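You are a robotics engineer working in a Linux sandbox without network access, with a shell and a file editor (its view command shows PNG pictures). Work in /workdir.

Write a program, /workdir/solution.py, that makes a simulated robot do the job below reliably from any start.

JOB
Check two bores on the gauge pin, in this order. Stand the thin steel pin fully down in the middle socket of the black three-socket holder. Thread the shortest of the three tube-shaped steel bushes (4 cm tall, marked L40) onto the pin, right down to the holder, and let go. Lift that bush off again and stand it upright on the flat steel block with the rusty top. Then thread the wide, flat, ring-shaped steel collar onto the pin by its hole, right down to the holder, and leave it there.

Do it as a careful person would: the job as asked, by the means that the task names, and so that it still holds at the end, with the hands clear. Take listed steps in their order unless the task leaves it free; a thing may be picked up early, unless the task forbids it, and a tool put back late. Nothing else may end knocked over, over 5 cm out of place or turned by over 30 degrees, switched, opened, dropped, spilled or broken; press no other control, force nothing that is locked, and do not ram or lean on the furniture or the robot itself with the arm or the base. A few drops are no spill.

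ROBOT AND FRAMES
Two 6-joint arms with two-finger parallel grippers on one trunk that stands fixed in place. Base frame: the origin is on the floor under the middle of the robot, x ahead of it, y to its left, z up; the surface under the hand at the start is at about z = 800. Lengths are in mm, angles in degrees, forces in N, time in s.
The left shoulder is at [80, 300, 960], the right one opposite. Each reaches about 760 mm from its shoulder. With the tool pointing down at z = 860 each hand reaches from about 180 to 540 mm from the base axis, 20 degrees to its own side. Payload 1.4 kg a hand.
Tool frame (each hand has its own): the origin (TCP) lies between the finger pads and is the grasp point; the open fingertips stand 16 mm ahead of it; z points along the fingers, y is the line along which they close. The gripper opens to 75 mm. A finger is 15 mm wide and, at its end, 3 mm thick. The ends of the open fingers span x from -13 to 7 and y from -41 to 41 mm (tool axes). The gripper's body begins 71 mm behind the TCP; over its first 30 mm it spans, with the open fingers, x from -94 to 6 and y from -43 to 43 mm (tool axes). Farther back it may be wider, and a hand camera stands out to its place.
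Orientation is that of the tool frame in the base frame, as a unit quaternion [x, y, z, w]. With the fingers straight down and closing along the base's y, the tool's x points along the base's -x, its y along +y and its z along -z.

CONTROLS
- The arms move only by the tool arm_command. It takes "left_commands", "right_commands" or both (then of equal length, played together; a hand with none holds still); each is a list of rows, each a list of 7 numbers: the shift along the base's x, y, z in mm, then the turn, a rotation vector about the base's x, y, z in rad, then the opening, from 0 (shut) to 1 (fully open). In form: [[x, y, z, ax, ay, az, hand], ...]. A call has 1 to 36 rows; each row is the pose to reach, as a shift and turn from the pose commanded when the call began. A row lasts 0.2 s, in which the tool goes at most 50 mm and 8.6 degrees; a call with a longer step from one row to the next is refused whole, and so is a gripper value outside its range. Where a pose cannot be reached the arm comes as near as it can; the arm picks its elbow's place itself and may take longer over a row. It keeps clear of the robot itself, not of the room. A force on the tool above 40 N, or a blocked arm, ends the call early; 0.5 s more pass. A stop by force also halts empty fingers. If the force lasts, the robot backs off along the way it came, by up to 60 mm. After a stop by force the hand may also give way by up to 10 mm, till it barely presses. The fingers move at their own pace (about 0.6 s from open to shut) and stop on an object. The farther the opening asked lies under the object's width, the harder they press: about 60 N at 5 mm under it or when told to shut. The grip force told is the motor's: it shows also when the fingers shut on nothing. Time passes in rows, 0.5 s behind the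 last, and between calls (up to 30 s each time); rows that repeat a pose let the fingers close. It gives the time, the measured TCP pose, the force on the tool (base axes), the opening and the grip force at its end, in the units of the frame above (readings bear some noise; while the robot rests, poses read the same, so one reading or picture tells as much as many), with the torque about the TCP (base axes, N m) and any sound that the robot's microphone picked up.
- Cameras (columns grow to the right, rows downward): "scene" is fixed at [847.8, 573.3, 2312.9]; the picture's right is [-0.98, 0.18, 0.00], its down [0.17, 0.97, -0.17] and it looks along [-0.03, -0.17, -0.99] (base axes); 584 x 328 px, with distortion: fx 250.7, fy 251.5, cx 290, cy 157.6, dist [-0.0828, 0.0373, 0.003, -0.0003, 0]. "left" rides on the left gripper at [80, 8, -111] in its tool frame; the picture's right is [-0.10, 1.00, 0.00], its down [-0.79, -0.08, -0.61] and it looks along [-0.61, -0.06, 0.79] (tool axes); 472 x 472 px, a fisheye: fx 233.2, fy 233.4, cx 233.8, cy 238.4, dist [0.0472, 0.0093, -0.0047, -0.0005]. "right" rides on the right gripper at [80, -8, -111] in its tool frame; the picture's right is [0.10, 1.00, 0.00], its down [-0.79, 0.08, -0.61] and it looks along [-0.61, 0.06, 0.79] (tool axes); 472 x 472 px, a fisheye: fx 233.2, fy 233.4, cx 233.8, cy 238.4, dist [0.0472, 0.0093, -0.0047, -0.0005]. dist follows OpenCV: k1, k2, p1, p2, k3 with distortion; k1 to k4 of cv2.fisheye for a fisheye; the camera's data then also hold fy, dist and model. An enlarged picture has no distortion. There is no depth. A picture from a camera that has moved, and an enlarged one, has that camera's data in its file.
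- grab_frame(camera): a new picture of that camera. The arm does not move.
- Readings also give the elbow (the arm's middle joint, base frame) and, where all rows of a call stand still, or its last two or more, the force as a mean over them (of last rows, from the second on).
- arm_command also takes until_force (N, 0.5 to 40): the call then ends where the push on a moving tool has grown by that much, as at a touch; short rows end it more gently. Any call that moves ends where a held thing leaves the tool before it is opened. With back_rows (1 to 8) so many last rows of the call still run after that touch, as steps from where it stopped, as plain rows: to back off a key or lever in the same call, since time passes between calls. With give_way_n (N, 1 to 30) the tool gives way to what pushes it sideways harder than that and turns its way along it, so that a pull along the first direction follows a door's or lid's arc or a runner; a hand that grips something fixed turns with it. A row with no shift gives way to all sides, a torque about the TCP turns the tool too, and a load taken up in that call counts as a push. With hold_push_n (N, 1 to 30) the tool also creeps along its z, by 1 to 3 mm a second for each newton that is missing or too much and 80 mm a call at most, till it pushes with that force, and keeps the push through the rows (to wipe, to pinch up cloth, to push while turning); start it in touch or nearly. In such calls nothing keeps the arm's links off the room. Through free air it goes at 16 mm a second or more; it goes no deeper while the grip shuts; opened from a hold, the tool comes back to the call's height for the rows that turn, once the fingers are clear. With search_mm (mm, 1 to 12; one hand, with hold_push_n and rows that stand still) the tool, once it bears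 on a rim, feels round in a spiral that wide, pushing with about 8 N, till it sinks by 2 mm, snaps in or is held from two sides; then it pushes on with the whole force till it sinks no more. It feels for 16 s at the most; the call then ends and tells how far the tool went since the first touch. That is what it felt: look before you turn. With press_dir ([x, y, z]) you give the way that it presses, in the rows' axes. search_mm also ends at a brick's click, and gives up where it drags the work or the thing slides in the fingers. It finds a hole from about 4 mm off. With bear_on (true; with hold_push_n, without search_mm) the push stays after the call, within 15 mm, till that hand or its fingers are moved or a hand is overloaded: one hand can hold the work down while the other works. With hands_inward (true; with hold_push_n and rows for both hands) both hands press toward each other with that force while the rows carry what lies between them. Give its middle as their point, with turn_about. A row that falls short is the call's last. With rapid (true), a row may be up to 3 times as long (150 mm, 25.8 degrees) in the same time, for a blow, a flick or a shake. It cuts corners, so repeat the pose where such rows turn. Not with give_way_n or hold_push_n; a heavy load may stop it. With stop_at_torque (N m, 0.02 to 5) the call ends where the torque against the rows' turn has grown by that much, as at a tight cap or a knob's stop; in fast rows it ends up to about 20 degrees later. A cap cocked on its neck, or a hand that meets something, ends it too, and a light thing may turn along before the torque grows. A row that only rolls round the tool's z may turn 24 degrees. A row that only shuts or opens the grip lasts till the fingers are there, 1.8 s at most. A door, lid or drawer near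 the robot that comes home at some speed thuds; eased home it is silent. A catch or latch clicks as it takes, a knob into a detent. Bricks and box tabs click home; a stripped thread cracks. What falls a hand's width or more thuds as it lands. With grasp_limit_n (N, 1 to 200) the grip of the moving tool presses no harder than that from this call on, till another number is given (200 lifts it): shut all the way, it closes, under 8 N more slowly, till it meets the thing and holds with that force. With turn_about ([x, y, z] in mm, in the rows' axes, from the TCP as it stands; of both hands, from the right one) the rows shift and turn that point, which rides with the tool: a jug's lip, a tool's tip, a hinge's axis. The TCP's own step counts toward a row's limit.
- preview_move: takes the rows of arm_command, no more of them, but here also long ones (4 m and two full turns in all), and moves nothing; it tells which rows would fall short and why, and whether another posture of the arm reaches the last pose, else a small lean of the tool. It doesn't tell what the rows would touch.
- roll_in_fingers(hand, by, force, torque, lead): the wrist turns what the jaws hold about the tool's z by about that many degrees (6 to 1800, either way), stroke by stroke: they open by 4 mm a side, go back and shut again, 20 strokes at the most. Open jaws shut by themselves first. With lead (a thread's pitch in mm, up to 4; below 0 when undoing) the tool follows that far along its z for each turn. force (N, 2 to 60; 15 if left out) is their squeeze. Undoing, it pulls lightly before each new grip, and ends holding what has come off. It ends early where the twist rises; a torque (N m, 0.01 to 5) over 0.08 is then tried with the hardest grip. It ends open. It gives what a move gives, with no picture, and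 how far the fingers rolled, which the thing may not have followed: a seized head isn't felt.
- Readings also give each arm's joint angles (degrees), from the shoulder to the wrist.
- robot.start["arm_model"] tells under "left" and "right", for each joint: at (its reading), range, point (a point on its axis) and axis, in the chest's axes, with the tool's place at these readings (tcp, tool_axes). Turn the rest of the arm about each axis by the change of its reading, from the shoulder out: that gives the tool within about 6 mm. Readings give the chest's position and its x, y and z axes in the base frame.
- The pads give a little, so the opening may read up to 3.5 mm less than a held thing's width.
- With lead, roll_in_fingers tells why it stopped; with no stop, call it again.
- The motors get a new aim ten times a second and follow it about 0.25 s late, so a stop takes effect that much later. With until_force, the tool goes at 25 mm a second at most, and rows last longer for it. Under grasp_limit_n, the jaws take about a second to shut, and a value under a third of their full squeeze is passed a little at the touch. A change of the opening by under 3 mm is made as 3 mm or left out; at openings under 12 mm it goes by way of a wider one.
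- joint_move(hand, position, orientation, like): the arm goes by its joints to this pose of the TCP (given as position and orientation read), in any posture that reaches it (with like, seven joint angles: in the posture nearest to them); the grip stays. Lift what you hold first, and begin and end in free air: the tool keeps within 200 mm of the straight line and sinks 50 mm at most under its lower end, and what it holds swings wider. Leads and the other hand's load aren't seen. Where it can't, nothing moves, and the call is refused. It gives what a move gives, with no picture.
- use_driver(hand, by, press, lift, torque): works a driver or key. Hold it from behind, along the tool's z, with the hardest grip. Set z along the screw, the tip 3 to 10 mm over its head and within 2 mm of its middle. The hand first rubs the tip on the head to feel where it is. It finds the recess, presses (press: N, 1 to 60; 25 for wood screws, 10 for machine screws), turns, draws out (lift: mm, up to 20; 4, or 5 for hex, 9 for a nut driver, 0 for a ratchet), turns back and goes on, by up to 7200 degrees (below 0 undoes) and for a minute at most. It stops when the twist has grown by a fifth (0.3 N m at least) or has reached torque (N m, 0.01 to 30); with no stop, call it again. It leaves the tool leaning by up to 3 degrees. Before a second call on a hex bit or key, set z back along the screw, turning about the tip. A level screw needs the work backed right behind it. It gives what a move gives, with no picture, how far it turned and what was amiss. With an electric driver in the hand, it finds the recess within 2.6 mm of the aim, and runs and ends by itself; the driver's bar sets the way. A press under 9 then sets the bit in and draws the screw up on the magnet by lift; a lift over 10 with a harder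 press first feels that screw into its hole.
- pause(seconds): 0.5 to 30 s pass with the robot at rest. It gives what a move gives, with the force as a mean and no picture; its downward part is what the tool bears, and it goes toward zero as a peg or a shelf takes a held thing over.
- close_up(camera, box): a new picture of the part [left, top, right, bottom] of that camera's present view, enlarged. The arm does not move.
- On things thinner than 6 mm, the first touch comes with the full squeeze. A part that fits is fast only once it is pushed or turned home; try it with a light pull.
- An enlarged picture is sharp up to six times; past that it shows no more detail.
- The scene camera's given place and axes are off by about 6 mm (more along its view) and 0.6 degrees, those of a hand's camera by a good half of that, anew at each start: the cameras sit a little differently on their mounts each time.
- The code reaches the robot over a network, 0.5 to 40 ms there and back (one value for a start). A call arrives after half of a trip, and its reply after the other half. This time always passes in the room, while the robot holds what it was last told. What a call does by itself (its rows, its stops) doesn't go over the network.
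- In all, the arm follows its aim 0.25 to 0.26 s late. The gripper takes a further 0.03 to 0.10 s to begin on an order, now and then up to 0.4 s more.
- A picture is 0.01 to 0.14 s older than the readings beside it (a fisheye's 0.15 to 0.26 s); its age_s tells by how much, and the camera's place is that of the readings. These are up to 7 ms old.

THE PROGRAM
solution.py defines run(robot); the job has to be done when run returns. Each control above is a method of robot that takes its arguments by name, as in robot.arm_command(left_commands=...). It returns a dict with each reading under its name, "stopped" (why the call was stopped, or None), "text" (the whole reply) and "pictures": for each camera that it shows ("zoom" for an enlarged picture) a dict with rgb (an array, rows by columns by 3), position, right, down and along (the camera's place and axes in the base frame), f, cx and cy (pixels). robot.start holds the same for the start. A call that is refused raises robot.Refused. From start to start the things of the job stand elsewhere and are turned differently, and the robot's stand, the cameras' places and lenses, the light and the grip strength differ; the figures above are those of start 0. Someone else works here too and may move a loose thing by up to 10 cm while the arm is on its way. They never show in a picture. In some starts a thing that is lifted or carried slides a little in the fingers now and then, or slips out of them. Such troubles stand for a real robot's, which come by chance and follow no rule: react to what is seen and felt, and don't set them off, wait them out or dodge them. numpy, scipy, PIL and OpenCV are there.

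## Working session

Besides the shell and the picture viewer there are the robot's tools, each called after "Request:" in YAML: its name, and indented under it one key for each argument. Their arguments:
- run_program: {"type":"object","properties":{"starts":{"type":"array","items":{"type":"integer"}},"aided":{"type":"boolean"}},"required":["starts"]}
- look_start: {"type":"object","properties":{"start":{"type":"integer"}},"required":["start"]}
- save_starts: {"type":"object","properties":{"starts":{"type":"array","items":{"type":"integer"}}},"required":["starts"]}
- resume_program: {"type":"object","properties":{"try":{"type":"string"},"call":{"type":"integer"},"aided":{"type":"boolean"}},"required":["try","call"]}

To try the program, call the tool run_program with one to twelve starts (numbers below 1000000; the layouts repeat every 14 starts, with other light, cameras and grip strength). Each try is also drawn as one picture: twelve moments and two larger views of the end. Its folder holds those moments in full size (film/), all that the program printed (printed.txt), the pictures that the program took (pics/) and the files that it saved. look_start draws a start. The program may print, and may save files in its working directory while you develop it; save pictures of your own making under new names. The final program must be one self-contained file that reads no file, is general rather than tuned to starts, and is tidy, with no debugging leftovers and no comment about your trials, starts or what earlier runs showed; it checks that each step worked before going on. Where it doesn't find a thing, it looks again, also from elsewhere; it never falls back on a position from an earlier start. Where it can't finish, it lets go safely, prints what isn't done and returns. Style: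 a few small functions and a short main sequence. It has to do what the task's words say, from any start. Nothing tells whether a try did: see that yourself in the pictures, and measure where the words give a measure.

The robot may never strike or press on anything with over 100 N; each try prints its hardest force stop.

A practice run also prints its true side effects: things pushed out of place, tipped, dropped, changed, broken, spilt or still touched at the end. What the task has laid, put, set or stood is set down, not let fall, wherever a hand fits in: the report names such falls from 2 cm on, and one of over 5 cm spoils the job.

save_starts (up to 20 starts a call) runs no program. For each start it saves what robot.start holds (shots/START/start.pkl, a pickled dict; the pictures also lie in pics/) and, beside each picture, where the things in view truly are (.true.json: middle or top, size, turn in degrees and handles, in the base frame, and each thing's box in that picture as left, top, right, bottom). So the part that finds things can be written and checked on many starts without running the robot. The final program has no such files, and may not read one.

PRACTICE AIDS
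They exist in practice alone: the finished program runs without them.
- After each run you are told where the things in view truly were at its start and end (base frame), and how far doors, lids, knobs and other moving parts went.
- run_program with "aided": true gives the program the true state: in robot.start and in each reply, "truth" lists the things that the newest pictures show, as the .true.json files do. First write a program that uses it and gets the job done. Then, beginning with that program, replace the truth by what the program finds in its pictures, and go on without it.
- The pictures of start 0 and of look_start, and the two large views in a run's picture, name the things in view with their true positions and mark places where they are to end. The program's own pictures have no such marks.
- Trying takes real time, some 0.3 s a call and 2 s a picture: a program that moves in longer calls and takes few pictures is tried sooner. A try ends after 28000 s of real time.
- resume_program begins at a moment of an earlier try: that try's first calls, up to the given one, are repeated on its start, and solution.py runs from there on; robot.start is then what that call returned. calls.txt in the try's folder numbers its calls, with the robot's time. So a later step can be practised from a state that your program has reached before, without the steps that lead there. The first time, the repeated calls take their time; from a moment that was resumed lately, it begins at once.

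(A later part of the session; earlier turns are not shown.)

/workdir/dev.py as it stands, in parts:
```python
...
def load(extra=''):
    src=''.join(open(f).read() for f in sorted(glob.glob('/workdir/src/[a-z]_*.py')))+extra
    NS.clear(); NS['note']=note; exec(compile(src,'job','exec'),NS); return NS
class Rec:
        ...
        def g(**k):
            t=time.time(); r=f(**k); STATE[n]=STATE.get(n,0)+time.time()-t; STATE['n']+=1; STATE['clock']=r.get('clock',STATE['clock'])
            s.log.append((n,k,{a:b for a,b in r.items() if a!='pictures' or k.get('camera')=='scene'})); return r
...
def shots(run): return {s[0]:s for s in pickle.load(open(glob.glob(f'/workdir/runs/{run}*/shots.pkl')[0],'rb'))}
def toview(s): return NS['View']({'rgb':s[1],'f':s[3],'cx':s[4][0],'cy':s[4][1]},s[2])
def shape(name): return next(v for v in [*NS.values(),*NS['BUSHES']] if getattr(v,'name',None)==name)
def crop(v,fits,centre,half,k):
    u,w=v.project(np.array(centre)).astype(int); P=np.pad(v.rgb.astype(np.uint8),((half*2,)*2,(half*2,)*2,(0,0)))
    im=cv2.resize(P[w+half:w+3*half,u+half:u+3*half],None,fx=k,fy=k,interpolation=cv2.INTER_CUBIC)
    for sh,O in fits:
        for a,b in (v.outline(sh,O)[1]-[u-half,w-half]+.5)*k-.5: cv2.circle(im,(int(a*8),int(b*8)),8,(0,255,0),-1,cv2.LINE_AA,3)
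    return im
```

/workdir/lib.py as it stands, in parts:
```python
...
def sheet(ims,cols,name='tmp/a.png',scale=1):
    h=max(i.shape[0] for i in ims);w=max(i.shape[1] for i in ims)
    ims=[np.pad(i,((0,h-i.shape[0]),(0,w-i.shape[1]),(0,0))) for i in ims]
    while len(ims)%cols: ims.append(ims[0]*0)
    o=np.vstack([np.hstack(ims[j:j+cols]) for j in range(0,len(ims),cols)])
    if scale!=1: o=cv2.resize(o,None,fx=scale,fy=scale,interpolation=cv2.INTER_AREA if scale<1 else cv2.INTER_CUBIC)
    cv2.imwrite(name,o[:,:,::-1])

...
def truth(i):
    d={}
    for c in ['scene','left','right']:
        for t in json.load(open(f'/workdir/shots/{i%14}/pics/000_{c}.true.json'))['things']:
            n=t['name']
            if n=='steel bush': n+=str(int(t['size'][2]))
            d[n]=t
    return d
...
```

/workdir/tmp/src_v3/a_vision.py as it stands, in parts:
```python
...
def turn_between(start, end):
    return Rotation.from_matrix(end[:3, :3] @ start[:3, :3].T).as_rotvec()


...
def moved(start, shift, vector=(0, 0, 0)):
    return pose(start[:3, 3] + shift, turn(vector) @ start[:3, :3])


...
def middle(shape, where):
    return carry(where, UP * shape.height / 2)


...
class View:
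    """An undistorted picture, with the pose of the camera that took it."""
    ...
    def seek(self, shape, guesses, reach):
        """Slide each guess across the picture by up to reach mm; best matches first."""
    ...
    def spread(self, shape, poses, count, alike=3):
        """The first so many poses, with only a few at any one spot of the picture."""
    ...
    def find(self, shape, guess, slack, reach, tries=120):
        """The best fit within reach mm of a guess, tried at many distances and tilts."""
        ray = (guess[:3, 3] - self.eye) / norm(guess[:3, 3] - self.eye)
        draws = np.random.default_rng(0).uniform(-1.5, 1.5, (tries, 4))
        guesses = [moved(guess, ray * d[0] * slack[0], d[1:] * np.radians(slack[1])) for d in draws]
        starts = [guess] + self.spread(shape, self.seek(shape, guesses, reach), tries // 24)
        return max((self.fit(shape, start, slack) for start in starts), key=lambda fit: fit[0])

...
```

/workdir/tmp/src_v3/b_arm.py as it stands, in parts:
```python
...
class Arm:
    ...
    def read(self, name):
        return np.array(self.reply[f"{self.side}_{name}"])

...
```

View /workdir/tmp/a.png

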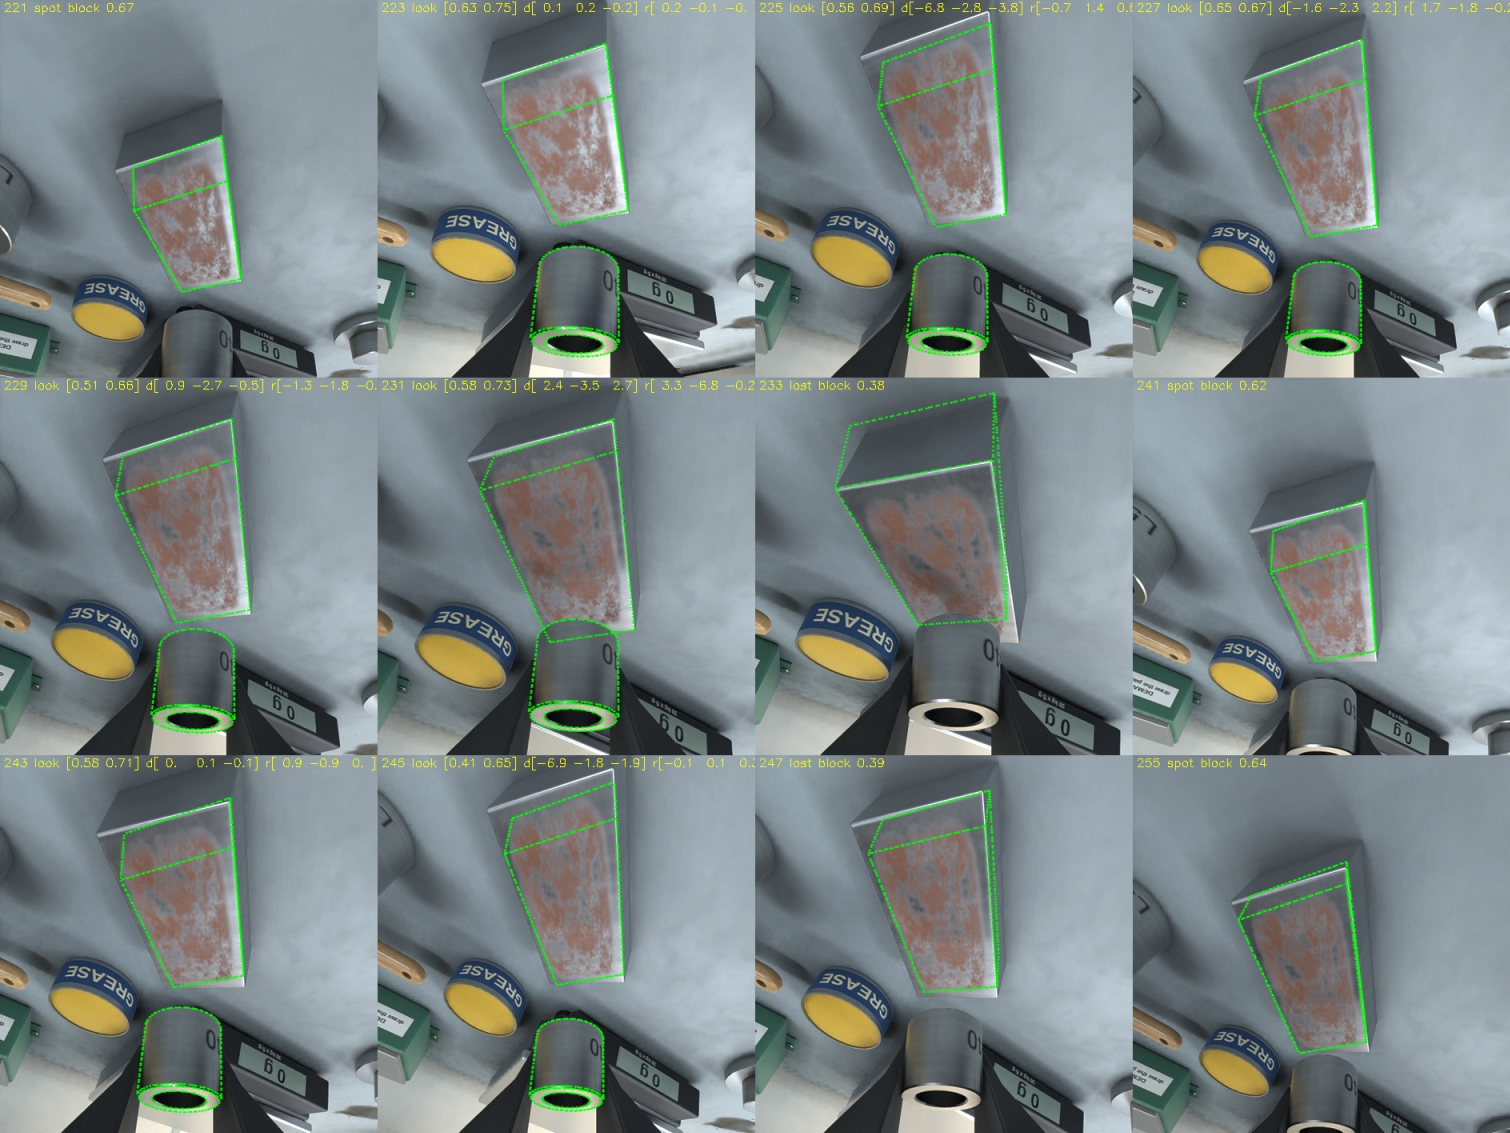

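```bash
cd /workdir; python - <<'E'
import sys; sys.path.insert(0,'.')
from lib import *
for i in range(14):
    t=truth(i); print(i,t['flat steel block']['size'],t['pin holder']['size'],t['gauge pin']['size'],t['steel collar']['size'],t['steel bush40']['size'])
import dev,time
globals().update(dev.load())
S=dev.shots('025_start52')
ims=[]
for n in (221,223,227,231,233,241):
    s=S[n]; v=dev.toview(s); g=s[6][0]
    rng=np.random.default_rng(1)
    draws=rng.uniform(-1.5,1.5,(1500,4)); ray=(g[:3,3]-v.eye)/norm(g[:3,3]-v.eye)
    gs=[moved(g,ray*d[0]*20,d[1:]*np.radians([10,10,6])) for d in draws]
    fits=sorted((v.fit(BLOCK,w,(10,6)) for w in v.seek(BLOCK,gs,55)[:40]),key=lambda f:-f[0])
    print(n,[(round(q,2),(w-g)[:3,3].round().tolist(),np.degrees(turn_between(g,w)).round().tolist()) for q,w in fits[:3]])
    ims.append(dev.crop(v,[(BLOCK,fits[0][1])],middle(BLOCK,fits[0][1]),200,1.2))
sheet(ims,3)
E
```

```text
0 [100.0, 60.0, 35.0] [130.0, 44.0, 30.0] [17.0, 17.0, 60.0] [60.0, 60.0, 22.0] [40.0, 40.0, 40.0]
1 [100.0, 60.0, 35.0] [130.0, 44.0, 30.0] [17.0, 17.0, 60.0] [60.0, 60.0, 22.0] [40.0, 40.0, 40.0]
2 [100.0, 60.0, 35.0] [130.0, 44.0, 30.0] [17.0, 17.0, 60.0] [60.0, 60.0, 22.0] [40.0, 40.0, 40.0]
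3 [100.0, 60.0, 35.0] [130.0, 44.0, 30.0] [17.0, 17.0, 60.0] [60.0, 60.0, 22.0] [40.0, 40.0, 40.0]
4 [100.0, 60.0, 35.0] [130.0, 44.0, 30.0] [17.0, 17.0, 60.0] [60.0, 60.0, 22.0] [40.0, 40.0, 40.0]
5 [100.0, 60.0, 35.0] [130.0, 44.0, 30.0] [17.0, 17.0, 60.0] [60.0, 60.0, 22.0] [40.0, 40.0, 40.0]
6 [100.0, 60.0, 35.0] [130.0, 44.0, 30.0] [17.0, 17.0, 60.0] [60.0, 60.0, 22.0] [40.0, 40.0, 40.0]
7 [100.0, 60.0, 35.0] [130.0, 44.0, 30.0] [17.0, 17.0, 60.0] [60.0, 60.0, 22.0] [40.0, 40.0, 40.0]
8 [100.0, 60.0, 35.0] [130.0, 44.0, 30.0] [17.0, 17.0, 60.0] [60.0, 60.0, 22.0] [40.0, 40.0, 40.0]
9 [100.0, 60.0, 35.0] [130.0, 44.0, 30.0] [17.0, 17.0, 60.0] [60.0, 60.0, 22.0] [40.0, 40.0, 40.0]
10 [100.0, 60.0, 35.0] [130.0, 44.0, 30.0] [17.0, 17.0, 60.0] [60.0, 60.0, 22.0] [40.0, 40.0, 40.0]
11 [100.0, 60.0, 35.0] [130.0, 44.0, 30.0] [17.0, 17.0, 60.0] [60.0, 60.0, 22.0] [40.0, 40.0, 40.0]
12 [100.0, 60.0, 35.0] [130.0, 44.0, 30.0] [17.0, 17.0, 60.0] [60.0, 60.0, 22.0] [40.0, 40.0, 40.0]
13 [100.0, 60.0, 35.0] [130.0, 44.0, 30.0] [17.0, 17.0, 60.0] [60.0, 60.0, 22.0] [40.0, 40.0, 40.0]
221 [(np.float64(0.79), [-1.0, -7.0, -1.0], [-0.0, 1.0, -0.0]), (np.float64(0.79), [-1.0, -7.0, -1.0], [-0.0, 1.0, -0.0]), (np.float64(0.7), [1.0, -5.0, -3.0], [1.0, -0.0, -0.0])]
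223 [(np.float64(0.77), [-15.0, -10.0, 8.0], [11.0, -3.0, 1.0]), (np.float64(0.77), [-15.0, -10.0, 8.0], [11.0, -3.0, 1.0]), (np.float64(0.77), [-15.0, -10.0, 8.0], [11.0, -3.0, 1.0])]
227 [(np.float64(0.72), [-8.0, -9.0, 7.0], [8.0, -8.0, -0.0]), (np.float64(0.69), [5.0, 4.0, -11.0], [16.0, -16.0, -0.0]), (np.float64(0.69), [-11.0, -7.0, 9.0], [11.0, -4.0, 1.0])]
231 [(np.float64(0.69), [13.0, 6.0, -27.0], [14.0, -17.0, 0.0]), (np.float64(0.62), [-5.0, -11.0, 2.0], [4.0, -7.0, -0.0]), (np.float64(0.59), [8.0, 1.0, -13.0], [13.0, -16.0, 0.0])]
233 [(np.float64(0.71), [-11.0, -6.0, 8.0], [7.0, 6.0, -0.0]), (np.float64(0.71), [-11.0, -6.0, 8.0], [7.0, 6.0, -0.0]), (np.float64(0.58), [16.0, 5.0, -3.0], [-3.0, -5.0, -0.0])]
241 [(np.float64(0.69), [-12.0, -3.0, 7.0], [6.0, 5.0, -0.0]), (np.float64(0.66), [4.0, 4.0, -0.0], [-1.0, -1.0, -1.0]), (np.float64(0.65), [-11.0, -3.0, 6.0], [6.0, 4.0, -1.0])]
```

View /workdir/tmp/a.png

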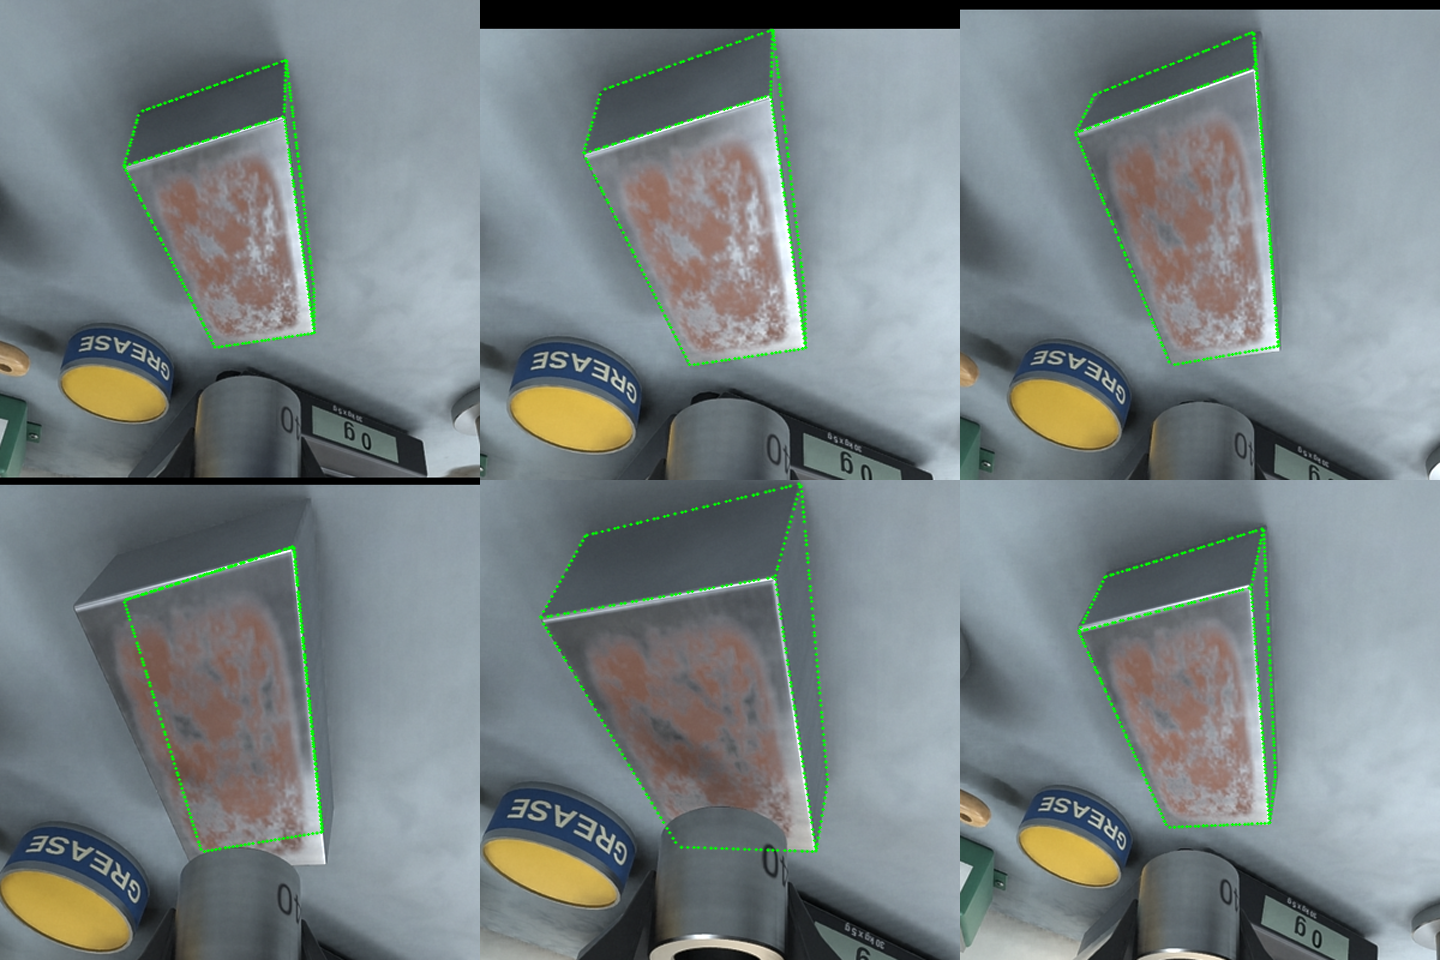

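```bash
cd /workdir; grep -n -B14 -A12 "TROUBLE" runs/025_start57/notes.txt | cut -c1-250 | grep -v fallen; echo; grep -B6 -A8 "TROUBLE" runs/025_start62/notes.txt | cut -c1-250| grep -v fallen; grep -h -E "rise" runs/025_start5[3458]/notes.txt; grep -h lengths runs/02[0-5]*/notes.txt
```

```text
46-[67 70s] look [0.88] d[-0.2 -0.7  0. ] r[ 0.2 -0.1 -0.1]
47-[67 70s] sink [  0.48  -0.29 -24.46] [0.13 0.48] [ 0.6 -0.7  2.1]
48-[71 74s] seat pin 0.81 d[-1.2  0.2  1. ] r[ 0.2  0.4 -0. ]
49-[79 81s] survey {'holder': [374.0, 139.0], 'block': [550.0, 50.0], 'collar': [438.0, -89.0], "stub's flange": [576.0, 312.0], 'bush L40': [612.0, -89.0]} [[464.0, -11.0], [571.0, 309.0], [577.0, -170.0]] ['pin']
50-[79 81s] plan bush L40 right 4.34 pitch 40.00 [374. 139. 830.] False
51-[82 94s] spot bush L40 0.71 d[-9.6 -5.5  9.9] r[-0.8 -0.2  1.3]
52-[87 100s] look [0.82] d[-0.2 -0.7  1.5] r[-0.3  0.  -0. ]
53-[92 104s] look [0.78] d[ 0.5 -1.8 -0.9] r[0.1 0.1 0. ]
54-[92 104s] grasp error [0.5  2.61 1.31]
55-[97 108s] look [0.75] d[-0.   0.3  0.2] r[ 0.  -0.   0.9]
56-[97 108s] grasp error [-0.08 -1.05 -3.  ]
57-[100 110s] look [0.78] d[0.1 0.  0.3] r[0.1 0.1 0. ]
58-[100 110s] grasp error [ 0.02 -0.62 -0.75]
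59-[101 110s] lengths [0.75 0.81 0.69]
60:[101 110s] TROUBLE this bush is one of the longer two
61-[113 123s] survey {'holder': [374.0, 139.0], 'block': [550.0, 49.0], 'collar': [437.0, -89.0], "stub's flange": [576.0, 312.0], 'bush L40': [464.0, -10.0]} [[571.0, 309.0], [612.0, -89.0], [576.0, -169.0]] ['pin']
62-[113 123s] plan bush L40 right 3.05 pitch 35.00 [374. 139. 830.] False
63-[116 137s] spot bush L40 0.61 d[  5.8  -0.3 -10.7] r[ 0.4 -0.2 -9.5]
64-[119 141s] lost bush L40 0.15 d[ 0.1  0.6 -0.5] r[ 0.2  1.5 -0. ]
65:[119 141s] TROUBLE lost sight of the bush L40
74-[131 153s] survey {'holder': [374.0, 139.0], 'block': [550.0, 50.0], 'collar': [438.0, -89.0], 'bush L40': [368.0, 0.0], "stub's flange": [576.0, 312.0]} [[570.0, 309.0], [612.0, -89.0], [576.0, -169.0]] ['pin']
75-[131 153s] plan bush L40 left 1.70 pitch 10.00 [374. 139. 830.] False
76-[134 169s] spot bush L40 0.65 d[5.1 2.2 3.1] r[ 1.4 -0.  -1.1]
77-[139 174s] look [0.8] d[ 1.1  0.2 -1.2] r[-1.4  0.5 -2.7]

[105 112s] look [0.91] d[ 0.5 -0.9  0.9] r[-0.2  0.   2.7]
[105 112s] grasp error [-2.07 -1.66 -5.33]
[108 114s] look [0.9] d[-0.4  1.6  0.3] r[ 0.2 -0.  -2.1]
[108 114s] grasp error [-0.17 -1.73 -0.88]
[109 114s] lengths [0.91 0.77 0.72]
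[110 115s] width 38.8
[111 117s] TROUBLE the right arm was stopped: stopped in row 7 (right hand): the held thing left the tool; the commanded pose is now the measured one
[149 166s] rise [0.  0.  0.1]
[150 167s] rise [-2.4 -1.   1. ]
[151 169s] rise [-6.9 -5.2  5.4]
[152 170s] rise [-4.1 -2.2 17. ]
[153 171s] rise [ 0.7  0.2 29.3]
[154 173s] rise [ 0.2  0.9 36.8]
[153 170s] rise [0.1 0.1 0.1]
[154 172s] rise [-3.7  2.7  1.8]
[155 173s] rise [-3.2  2.5  6.7]
[156 174s] rise [-0.9  1.2 20.2]
[157 175s] rise [ 1.  -0.1 30.5]
[158 177s] rise [ 0.2  0.5 37.4]
[141 164s] rise [0.  0.  0.2]
[142 165s] rise [-1.1 -0.4  0.6]
[143 167s] rise [-3.6 -5.   1.8]
[144 168s] rise [-4.5 -5.3 14.6]
[145 170s] rise [-1.2 -1.2 27.4]
[146 171s] rise [ 0.2  0.1 34.2]
[147 173s] rise [-0.5  0.5  0.1]
[148 174s] rise [-3.2  2.9  2.1]
[149 175s] rise [-1.5  1.8 11.5]
[150 177s] rise [-1.9  1.  19.4]
[151 178s] rise [ 0.5  0.  30.6]
[152 179s] rise [-0.1  0.7 37.1]
[100 124s] lengths [0.91 0.76 0.73]
[103 129s] lengths [0.91 0.77 0.74]
[93 121s] lengths [0.94 0.8  0.78]
[110 135s] lengths [0.9  0.75 0.72]
[142 182s] lengths [0.84 0.69 0.64]
[98 108s] lengths [0.87 0.75 0.74]
[99 121s] lengths [0.93 0.79 0.76]
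[129 161s] lengths [0.94 0.8  0.76]
[162 211s] lengths [0.94 0.8  0.76]
[279 416s] lengths [0.92 0.77 0.76]
[119 128s] lengths [0.74 0.68 0.67]
[96 106s] lengths [0.89 0.76 0.74]
[99 112s] lengths [0.95 0.8  0.77]
[94 107s] lengths [0.93 0.78 0.76]
[101 110s] lengths [0.75 0.81 0.69]
[144 178s] lengths [0.88 0.74 0.74]
[93 112s] lengths [0.89 0.77 0.73]
[109 114s] lengths [0.91 0.77 0.72]
[138 156s] lengths [0.93 0.77 0.74]
[98 113s] lengths [0.92 0.76 0.74]
```

```bash
cd /workdir; cat > tmp/t40.py <<'E'
"""collect first looks with a carefully searched truth"""
import sys,glob,re,pickle; sys.path.insert(0,'/workdir')
import dev,lib
globals().update(dev.load())
out=[]
for d in sorted(glob.glob('runs/0*/shots.pkl')):
    run=d.split('/')[1]
    if run[:3]<'015': continue
    try: S=dev.shots(run); L=open(f'runs/{run}/notes.txt').read()
    except Exception as e: print(run,e); continue
    for m in re.finditer(r'\[(\d+) \d+s\] spot (.*?) (0\.\d+)',L):
        n=int(m[1])
        if n not in S or len(S[n])<7: continue
        s=S[n]; sh=dev.shape(m[2]); out.append((run,n,m[2],float(m[3]),s))
print(len(out)); from collections import Counter; print(Counter(o[2] for o in out))
pickle.dump(out,open('tmp/spots.pkl','wb'))
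for o in out:
    if o[2]=='block':
        s=o[4]; g,w=s[6][0],s[5][0][1]; print(o[:4],(w-g)[:3,3].round(),np.degrees(turn_between(g,w)).round())
E
python tmp/t40.py
```

```text
204
Counter({'holder': 87, 'pin': 45, 'bush L40': 36, 'block': 21, 'collar': 15})
('017_start45', 178, 'block', 0.45) [-11.  -9. -20.] [ 2.  2. -0.]
('020_start42', 157, 'block', 0.94) [3. 6. 2.] [ 1. -0.  1.]
('020_start43', 156, 'block', 0.8) [ 2. -2. -0.] [-1. -0. -0.]
('020_start47', 152, 'block', 0.82) [ 1.  2. -0.] [-0.  0.  0.]
('020_start48', 203, 'block', 0.81) [-1. -5. -0.] [-1.  0. -0.]
('021_start46', 151, 'block', 0.82) [0. 3. 1.] [-0.  0.  0.]
('021_start49', 158, 'block', 0.84) [ 6. -1.  1.] [-1. -1. -0.]
('025_start52', 221, 'block', 0.67) [ 14.   1. -11.] [-11.   4.  -1.]
('025_start52', 241, 'block', 0.62) [  6.   5. -13.] [-7.  5. -1.]
('025_start52', 255, 'block', 0.64) [  1. -11.   2.] [ 4. -6. -0.]
('025_start52', 267, 'block', 0.57) [ 14.   7. -10.] [-8.  2. -1.]
('025_start52', 297, 'block', 0.5) [ 3. -2. 29.] [-6. -1. -0.]
('025_start52', 309, 'block', 0.56) [ -6. -32.  -7.] [  3. -12.   0.]
('025_start52', 321, 'block', 0.25) [-16. -55.  -6.] [-14.   2.   1.]
('025_start53', 159, 'block', 0.74) [3. 5. 0.] [ 1. -0. -1.]
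('025_start54', 163, 'block', 0.87) [-0.  1.  0.] [0. 0. 0.]
('025_start55', 151, 'block', 0.77) [10. -7.  0.] [-1. -1. -0.]
('025_start57', 212, 'block', 0.71) [ 2. -6. -1.] [-1.  0. -1.]
('025_start58', 157, 'block', 0.93) [-1. -1.  1.] [-0.  0.  0.]
('025_start62', 199, 'block', 0.81) [ 1. -4.  0.] [-1.  0. -0.]
('025_start65', 168, 'block', 0.92) [-2. -1.  1.] [-0.  0.  0.]
```

```bash
cd /workdir; cat > tmp/t41.py <<'E'
import sys,glob,re,pickle; sys.path.insert(0,'/workdir')
import dev,lib
globals().update(dev.load())
D=pickle.load(open('tmp/spots.pkl','rb'))
for run,n,name,q,s in D:
    if run[:3]<'020': continue
    g,w=s[6][0],s[5][0][1]
    if name in('holder',): print(run,n,name,q,(w-g)[:3,3].round(),np.degrees(turn_between(g,w)).round(1))
E
python tmp/t41.py | awk '{print}' | cut -c1-100 | head -70
```

```text
020_start42 35 holder 0.95 [ 2. -1.  3.] [-0.1 -0.  -3.8]
020_start42 106 holder 0.91 [ 4.  7. -1.] [ 0.4 -0.  -0.2]
020_start42 143 holder 0.85 [-1. -0. -1.] [-0.6  0.6 -0.4]
020_start42 232 holder 0.62 [18. 14.  1.] [ 1.6 -7.2  0. ]
020_start43 43 holder 0.9 [4. 8. 2.] [ 0.   0.2 -2.3]
020_start43 109 holder 0.86 [-2. -5.  3.] [ 0.1  0.4 -0.9]
020_start43 142 holder 0.76 [-0. -1. -0.] [-0.   0.1 -0.1]
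020_start43 215 holder 0.76 [-1. -2.  4.] [ 0.8 -0.2  0.3]
020_start47 29 holder 0.92 [-3. -2.  1.] [ 0.2 -0.2 -1. ]
020_start47 99 holder 0.84 [-3. -5.  1.] [-0.7  1.  -1.7]
020_start47 138 holder 0.8 [ 6. -5. -1.] [ 0.1 -0.2 -0. ]
020_start47 208 holder 0.71 [-4. -4.  3.] [-0.8 -0.1  0.2]
020_start48 46 holder 0.83 [-0.  5. -3.] [ 0.9 -0.3 -1.7]
020_start48 148 holder 0.79 [-2. -2.  2.] [-0.1  0.6 -0.5]
020_start48 187 holder 0.76 [ 7. -2.  0.] [ 0.1 -0.   1.2]
020_start48 262 holder 0.77 [-2. -1.  4.] [ 0.2 -0.4  0.1]
020_start48 281 holder 0.77 [ 0. -1.  1.] [-1.  -0.5 -0. ]
021_start46 43 holder 0.82 [3. 1. 1.] [-0.1 -0.8 -2.9]
021_start46 104 holder 0.8 [-4. -3.  4.] [-0.2  1.4 -0.8]
021_start46 137 holder 0.72 [ 5. -1. -2.] [ 1.2 -1.   0.6]
021_start46 200 holder 0.67 [-2. -5.  6.] [ 1.  -0.3  0.2]
021_start49 37 holder 0.87 [ 9. -2.  1.] [-0.7 -0.2  0.6]
021_start49 105 holder 0.87 [-6. -2.  3.] [1. 1. 2.]
021_start49 144 holder 0.78 [-2. -1.  0.] [-0.7  0.8  0. ]
021_start49 213 holder 0.73 [-9.  0.  4.] [ 0.4  0.4 -0.2]
023_start46 63 holder 0.63 [4. 6. 7.] [ 2.  -0.4 -1. ]
023_start46 108 holder 0.65 [ 3. -1.  2.] [ 0.  -0.9 -0.4]
023_start46 156 holder 0.61 [ 5. -1.  2.] [-0.2 -0.3 -0.4]
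023_start46 203 holder 0.42 [-72. -18.  13.] [-4.  19.9 -6.8]
023_start46 216 holder 0.42 [24. 27. -6.] [ 3.4 -2.9  0.4]
023_start47 66 holder 0.45 [-3.  3.  2.] [-0.2  0.6 -1.3]
023_start47 168 holder 0.85 [-3. -5.  2.] [-0.6  0.7 -1.3]
024_start51 215 holder 0.94 [ 1.  3. -1.] [0.5 0.6 1.2]
025_start52 41 holder 0.89 [-2. -0.  2.] [-0.   0.5  1. ]
025_start52 125 holder 0.83 [-1. -3. -0.] [-0.1  0.2 -1.6]
025_start52 162 holder 0.79 [-6.  1.  2.] [-1.4 -2.2  3. ]
025_start52 194 holder 0.79 [-1.  1. -0.] [-0.2  0.2  0.1]
025_start53 33 holder 0.88 [-4. -6.  4.] [-0.6  0.8 -0.4]
025_start53 102 holder 0.88 [ -1. -11.   1.] [-1.5  0.4  0.4]
025_start53 139 holder 0.79 [ 3.  1. -7.] [ 0.  -0.4  0.8]
025_start53 207 holder 0.71 [ -1. -11.   4.] [-2.1 -1.2 -0.6]
025_start54 33 holder 0.84 [ 3. -1.  1.] [ 0.2 -1.  -2.8]
025_start54 105 holder 0.88 [-3.  1.  4.] [1.8 0.1 2.5]
025_start54 144 holder 0.75 [12. -9. -2.] [ 0.1 -0.5 -1.6]
025_start54 214 holder 0.77 [0. 9. 5.] [ 1.9 -1.7  0.3]
025_start55 35 holder 0.89 [-4. -8.  3.] [-0.4 -0.1 -2.4]
025_start55 100 holder 0.87 [ 7. 33.  4.] [0.6 1.  0.4]
025_start55 131 holder 0.76 [-3. -0.  1.] [-0.8  0.6  0.4]
025_start55 200 holder 0.74 [-6.  5.  7.] [ 1.3  0.3 -0.7]
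025_start57 31 holder 0.96 [ 3. -0.  2.] [-0.2  0.4 -1.9]
025_start57 150 holder 0.88 [ 3.  1. -1.] [0.2 0.3 1.8]
025_start57 185 holder 0.74 [1. 3. 3.] [ 0.1  0.  -1. ]
025_start57 261 holder 0.75 [5. 1. 5.] [ 0.5 -1.   0.3]
025_start58 32 holder 0.9 [ 2.  3. -1.] [ 1.1 -0.1 -1.8]
025_start58 99 holder 0.86 [-4. -2.  3.] [0.5 0.3 0.5]
025_start58 133 holder 0.8 [ 7. -6. -4.] [ 0.6 -0.7 -0.1]
025_start58 205 holder 0.69 [-7.  8.  6.] [ 1.  -0.3  0.6]
025_start62 39 holder 0.89 [ 3.  9. -2.] [ 1.4 -0.2 -1.6]
025_start62 144 holder 0.84 [-3. -2.  3.] [-0.   0.3 -0.5]
025_start62 181 holder 0.81 [ 5. -2.  0.] [0.  0.3 0.7]
025_start62 252 holder 0.77 [-2.  1.  3.] [-0.  -0.6  0.2]
025_start65 33 holder 0.92 [-5. -1. -1.] [ 0.4  0.7 -2. ]
025_start65 104 holder 0.83 [-6. -4.  3.] [ 0.1  1.3 -4.4]
025_start65 141 holder 0.8 [13. -9. -5.] [ 0.6 -0.7 -0.9]
025_start65 217 holder 0.76 [-7. -3.  6.] [-0.4  0.8  0.2]
```

```bash
cd /workdir; cat > tmp/t42.py <<'E'
import sys,glob,re,pickle; sys.path.insert(0,'/workdir')
import dev,lib,time
globals().update(dev.load())
cv2.setNumThreads(1)
D=[d for d in pickle.load(open('tmp/spots.pkl','rb')) if d[0][:3]>='017']
k=int(sys.argv[1]); out=[]
def tilt(a,b): return np.degrees(np.arccos(np.clip(a[:3,2]@b[:3,2],-1,1)))
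for run,n,name,q,s in D[k::2]:
    sh=dev.shape(name); v=dev.toview(s); g,w=s[6][0],s[5][0][1]
    rng=np.random.default_rng(1); fits=[v.fit(sh,w,(5,3))]
    for c,sl in ((g,(6,2)),(g,(12,5))):
        draws=rng.normal(size=(200,4)); ray=(c[:3,3]-v.eye)/norm(c[:3,3]-v.eye)
        gs=[moved(c,ray*d[0]*sl[0],d[1:]*np.radians(sl[1])) for d in draws]
        fits+=[v.fit(sh,x,(8,4)) for x in v.spread(sh,v.seek(sh,gs,55),16,8)]
    q2,b=max(fits,key=lambda f:f[0]-0.004*tilt(g,f[1])); q2,b=v.fit(sh,b,(5,3))
    out.append((run,n,name,q2,s[:5],g,b,q,w))
    d=norm(middle(sh,b)-middle(sh,w))
    if d>3 or tilt(b,w)>2 or q2<0.6: print(run,n,name,q,round(q2,2),round(d),round(tilt(b,w)),'tilt to guess',round(tilt(g,b),1),flush=True)
pickle.dump(out,open(f'tmp/truth{k}.pkl','wb'))
E
export OMP_NUM_THREADS=1 OPENBLAS_NUM_THREADS=1; time (python tmp/t42.py 0 & python tmp/t42.py 1; wait)
```

```text
017_start42 31 pin 0.61 0.8 4 5 tilt to guess 0.5
017_start42 47 pin 0.55 0.76 6 5 tilt to guess 9.1
017_start43 132 bush L40 0.24 0.27 18 17 tilt to guess 12.0
017_start43 144 bush L40 0.48 0.65 7 3 tilt to guess 0.4
017_start45 142 bush L40 0.33 0.76 23 2 tilt to guess 0.7
017_start45 151 bush L40 0.43 0.84 15 3 tilt to guess 0.2
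017_start46 77 bush L40 0.57 0.58 0 0 tilt to guess 1.4
017_start45 178 block 0.45 0.45 0 0 tilt to guess 3.0
017_start46 101 bush L40 0.59 0.59 0 0 tilt to guess 1.2
020_start42 232 holder 0.62 0.74 7 5 tilt to guess 2.2
021_start46 92 bush L40 0.59 0.59 0 0 tilt to guess 1.5
021_start46 200 holder 0.67 0.67 1 2 tilt to guess 2.1
023_start46 216 holder 0.42 0.42 0 1 tilt to guess 3.6
023_start47 50 pin 0.53 0.57 4 1 tilt to guess 0.6
024_start46 106 pin 0.73 0.65 1 4 tilt to guess 6.2
023_start46 203 holder 0.42 0.45 63 22 tilt to guess 3.8
024_start46 143 pin 0.31 0.29 12 25 tilt to guess 5.8
024_start46 181 pin 0.34 0.34 0 0 tilt to guess 15.6
023_start47 66 holder 0.45 0.45 0 1 tilt to guess 1.4
024_start51 94 pin 0.47 0.52 31 1 tilt to guess 7.1
024_start51 152 pin 0.5 0.69 3 3 tilt to guess 6.1
024_start46 126 pin 0.26 0.29 44 2 tilt to guess 3.8
024_start46 160 pin 0.34 0.32 6 0 tilt to guess 9.0
025_start52 221 block 0.67 0.79 22 11 tilt to guess 0.9
025_start52 297 block 0.5 0.54 47 4 tilt to guess 1.8
025_start52 321 block 0.25 0.29 93 25 tilt to guess 11.0
025_start52 241 block 0.62 0.66 13 8 tilt to guess 1.7
025_start52 267 block 0.57 0.63 7 8 tilt to guess 3.8
025_start52 309 block 0.56 0.42 10 10 tilt to guess 6.1
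025_start53 19 pin 0.59 0.59 1 0 tilt to guess 1.6
025_start57 247 collar 0.59 0.59 0 0 tilt to guess 1.1
025_start65 203 collar 0.6 0.6 0 0 tilt to guess 1.7
real	3m5.555s
user	6m0.059s
sys	0m0.517s
```

```bash
cd /workdir; cat > tmp/t43.py <<'E'
"""benchmark of first looks: python t43.py variant [names]"""
import sys,glob,re,pickle; sys.path.insert(0,'/workdir')
import dev,lib,time
from collections import Counter
globals().update(dev.load())
cv2.setNumThreads(1)
D=[d for k in (0,1) for d in pickle.load(open(f'tmp/truth{k}.pkl','rb'))]
def tilt(a,b): return np.degrees(np.arccos(np.clip(a[:3,2]@b[:3,2],-1,1)))
D=[d for d in D if d[3]>=0.575 and tilt(d[5],d[6])<4 and not(d[0]=='025_start52' and d[1] in(241,255,267))]
D=[d for d in D if d[2]!='holder' or d[3]<0.8]
def old(v,sh,g): return v.find(sh,v.find(sh,g,(10,6),55,240)[1],(5,3),6)
exec(open('tmp/variants.py').read())
f=globals()[sys.argv[1]]; bad=Counter(); tot=Counter(); t=time.time(); L=[]
for run,n,name,q,s,g,b,_,_ in D:
    if sys.argv[2:] and name.split()[0] not in sys.argv[2:]: continue
    sh=dev.shape(name); v=dev.toview(s); rng=np.random.default_rng(n)
    for k in range(3 if name=='block' else 1)*1 if False else range((6 if n==221 else 3) if name=='block' else 1):
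        sp=rng.choice([7,7,7,20]); g=moved(b,rng.normal(size=3)*[sp,sp,5],np.radians(rng.normal(size=3)*[2,2,3]))
        q2,w=f(v,sh,g); tot[name]+=1
        d=norm(middle(sh,b)-middle(sh,w))
        if d>4 or tilt(b,w)>3: bad[name]+=1; L.append('%s/%d %s %.2f(%.2f) %.0f %.0f'%(run[1:3]+run[-2:],n,name[:4],q2,q,d,tilt(b,w)))
print(sys.argv[1],{k:(bad[k],tot[k]) for k in tot},'%.2fs each'%((time.time()-t)/sum(tot.values())),'\n  '+' | '.join(L))
E
cat > tmp/variants.py <<'E'
def find2(v,shape,guess,slack,reach,tries,starts,alike=3,pen=0.0):
    ray=(guess[:3,3]-v.eye)/norm(guess[:3,3]-v.eye)
    draws=np.random.default_rng(0).normal(size=(tries,4))
    guesses=[moved(guess,ray*d[0]*slack[0],d[1:]*np.radians(slack[1])) for d in draws]
    st=[guess]+v.spread(shape,v.seek(shape,guesses,reach),starts,alike)
    return max((v.fit(shape,s,slack) for s in st),key=lambda f:f[0]-pen*tilt(guess,f[1])**2)
def n1(v,sh,g): return v.find(sh,find2(v,sh,g,(8,3),55,240,10,3,0.001)[1],(5,3),6)
def n2(v,sh,g): return find2(v,sh,find2(v,sh,g,(8,3),55,240,20,8,0.001)[1],(4,2),6,120,8,8)
E
export OMP_NUM_THREADS=1 OPENBLAS_NUM_THREADS=1; time (python tmp/t43.py old & python tmp/t43.py n1; wait)
```

```text
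n1 {'bush L40': (0, 32), 'holder': (2, 33), 'block': (5, 45), 'collar': (0, 15), 'pin': (1, 26)} 0.96s each 
  2346/63 hold 0.63(0.63) 2 3 | 2552/221 bloc 0.65(0.79) 5 5 | 2552/221 bloc 0.68(0.79) 6 6 | 2552/221 bloc 0.63(0.79) 18 16 | 2043/156 bloc 0.62(0.80) 8 3 | 2346/108 hold 0.59(0.65) 1 4 | 2451/113 pin 0.48(0.62) 14 6 | 2562/199 bloc 0.48(0.81) 12 4
old {'bush L40': (0, 32), 'holder': (2, 33), 'block': (6, 45), 'collar': (0, 15), 'pin': (2, 26)} 1.11s each 
  2346/63 hold 0.63(0.63) 2 3 | 2552/221 bloc 0.68(0.79) 6 6 | 2552/221 bloc 0.68(0.79) 6 6 | 2552/221 bloc 0.58(0.79) 21 10 | 2557/212 bloc 0.55(0.71) 7 5 | 1742/31 pin 0.56(0.80) 10 12 | 2149/158 bloc 0.69(0.84) 9 2 | 2346/108 hold 0.59(0.65) 1 3 | 2451/113 pin 0.49(0.62) 11 1 | 2562/199 bloc 0.46(0.81) 8 9
real	2m48.943s
user	5m12.387s
sys	0m0.459s
```

```bash
cd /workdir; cat >> tmp/variants.py <<'E'
def rounds(v,shape,guess,plan,pen=0.001):
    best=[]; rng=np.random.default_rng(0); centres=[guess]
    for slack,reach,tries,starts,alike in plan:
        ray=(guess[:3,3]-v.eye)/norm(guess[:3,3]-v.eye)
        guesses=[moved(centres[i%len(centres)],ray*d[0]*slack[0],d[1:]*np.radians(slack[1])) for i,d in enumerate(rng.normal(size=(tries,4)))]
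        found=v.spread(shape,v.seek(shape,guesses,reach),starts,alike)
        best+=[v.fit(shape,s,(5,3)) for s in found]
        best.sort(key=lambda f:-f[0]+pen*tilt(guess,f[1])**2); centres=[b[1] for b in best[:4]]
    return best[0]
def r1(v,sh,g): return rounds(v,sh,g,[((8,3),55,240,10,3),((4,2),10,120,5,5),((4,2),10,120,5,5)])
def cem(v,shape,guess,plan):
    rng=np.random.default_rng(0); centres=[guess]
    ray=(guess[:3,3]-v.eye)/norm(guess[:3,3]-v.eye)
    for slack,reach,tries in plan:
        guesses=centres+[moved(centres[i%len(centres)],ray*d[0]*slack[0],d[1:]*np.radians(slack[1])) for i,d in enumerate(rng.normal(size=(tries,4)))]
        centres=v.spread(shape,v.seek(shape,guesses,reach),12,6)
    return max((v.fit(shape,s,(5,3)) for s in centres),key=lambda f:f[0]-0.001*tilt(guess,f[1])**2)
def c1(v,sh,g): return cem(v,sh,g,[((8,3),55,200),((4,1.5),10,200),((2,1),5,200)])
E
export OMP_NUM_THREADS=1 OPENBLAS_NUM_THREADS=1; time (python tmp/t43.py r1 block pin & python tmp/t43.py c1 block pin; wait)
```

```text
r1 {'block': (2, 45), 'pin': (1, 26)} 1.43s each 
  2552/221 bloc 0.64(0.79) 29 7 | 2451/113 pin 0.46(0.62) 8 1 | 2562/199 bloc 0.55(0.81) 2 4
c1 {'block': (3, 45), 'pin': (2, 26)} 1.49s each 
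  2552/221 bloc 0.68(0.79) 6 6 | 2552/221 bloc 0.68(0.79) 6 6 | 1742/31 pin 0.59(0.80) 7 9 | 2451/113 pin 0.46(0.62) 10 5 | 2562/199 bloc 0.57(0.81) 3 4
real	1m46.544s
user	3m27.123s
sys	0m0.331s
```

```bash
cd /workdir; cat >> tmp/variants.py <<'E'
import types
SPAN=[1]
def crossings(self, pixels, normals, reach):
    steps = np.arange(-reach - 4, reach + 4.1, 0.5)
    across = pixels[:, None] + steps[:, None] * normals[:, None]
    along = normals[:, None, ::-1] * [-1, 1]
    colour = np.mean([cv2.remap(self.smooth, np.float32(across + k*SPAN[0] * along), None,
                                cv2.INTER_LINEAR, borderMode=cv2.BORDER_REPLICATE)
                      for k in range(-3, 4)], axis=0)
    fine = norm(colour[:, 10:-6] - colour[:, 6:-10], axis=2) / 2
    wide = norm(colour[:, 16:] - colour[:, :-16], axis=2) / 8
    a, b, c = fine[:, :-2], fine[:, 1:-1], fine[:, 2:]
    offsets = steps[9:-9] + np.clip((a - c) / np.minimum(a - 2 * b + c, -1e-6), -1, 1) / 4
    inside = ((pixels > 3) & (pixels < np.subtract(self.rgb.shape[1::-1], 4))).all(1)
    sharp = np.maximum(b - wide[:, 1:-1], 0) * (b >= a) * (b > c) * inside[:, None]
    return offsets, sharp ** 2 / (sharp ** 2 + self.noise ** 2)
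View.crossings=crossings
def r1s(v,sh,g):
    SPAN[0]=4 if sh is BLOCK else 1
    return r1(v,sh,g)
def olds(v,sh,g):
    SPAN[0]=4 if sh is BLOCK else 1
    return old(v,sh,g)
E
export OMP_NUM_THREADS=1 OPENBLAS_NUM_THREADS=1; time (python tmp/t43.py r1s block & python tmp/t43.py olds block; wait)
python - <<'E'
import sys,pickle; sys.path.insert(0,'/workdir')
import dev,lib
globals().update(dev.load())
D=[d for k in (0,1) for d in pickle.load(open(f'tmp/truth{k}.pkl','rb'))]
ims=[dev.crop(dev.toview(d[4]),[(BLOCK,d[6])][:0],middle(BLOCK,d[6]),130,1.4) for d in D if d[2]=='block' and (d[0]!='025_start52' or d[1]==221)]
lib.sheet(ims,5)
E
```

```text
r1s {'block': (3, 45)} 1.28s each 
  2552/221 bloc 0.66(0.79) 26 8 | 2043/156 bloc 0.63(0.80) 8 3 | 2562/199 bloc 0.54(0.81) 9 3
olds {'block': (8, 45)} 1.39s each 
  2552/221 bloc 0.71(0.79) 6 6 | 2552/221 bloc 0.71(0.79) 6 6 | 2552/221 bloc 0.69(0.79) 3 5 | 2557/212 bloc 0.45(0.71) 21 8 | 2043/156 bloc 0.64(0.80) 8 3 | 2043/156 bloc 0.52(0.80) 32 6 | 2149/158 bloc 0.71(0.84) 9 2 | 2562/199 bloc 0.50(0.81) 4 6
real	1m2.886s
user	1m59.927s
sys	0m0.300s
```

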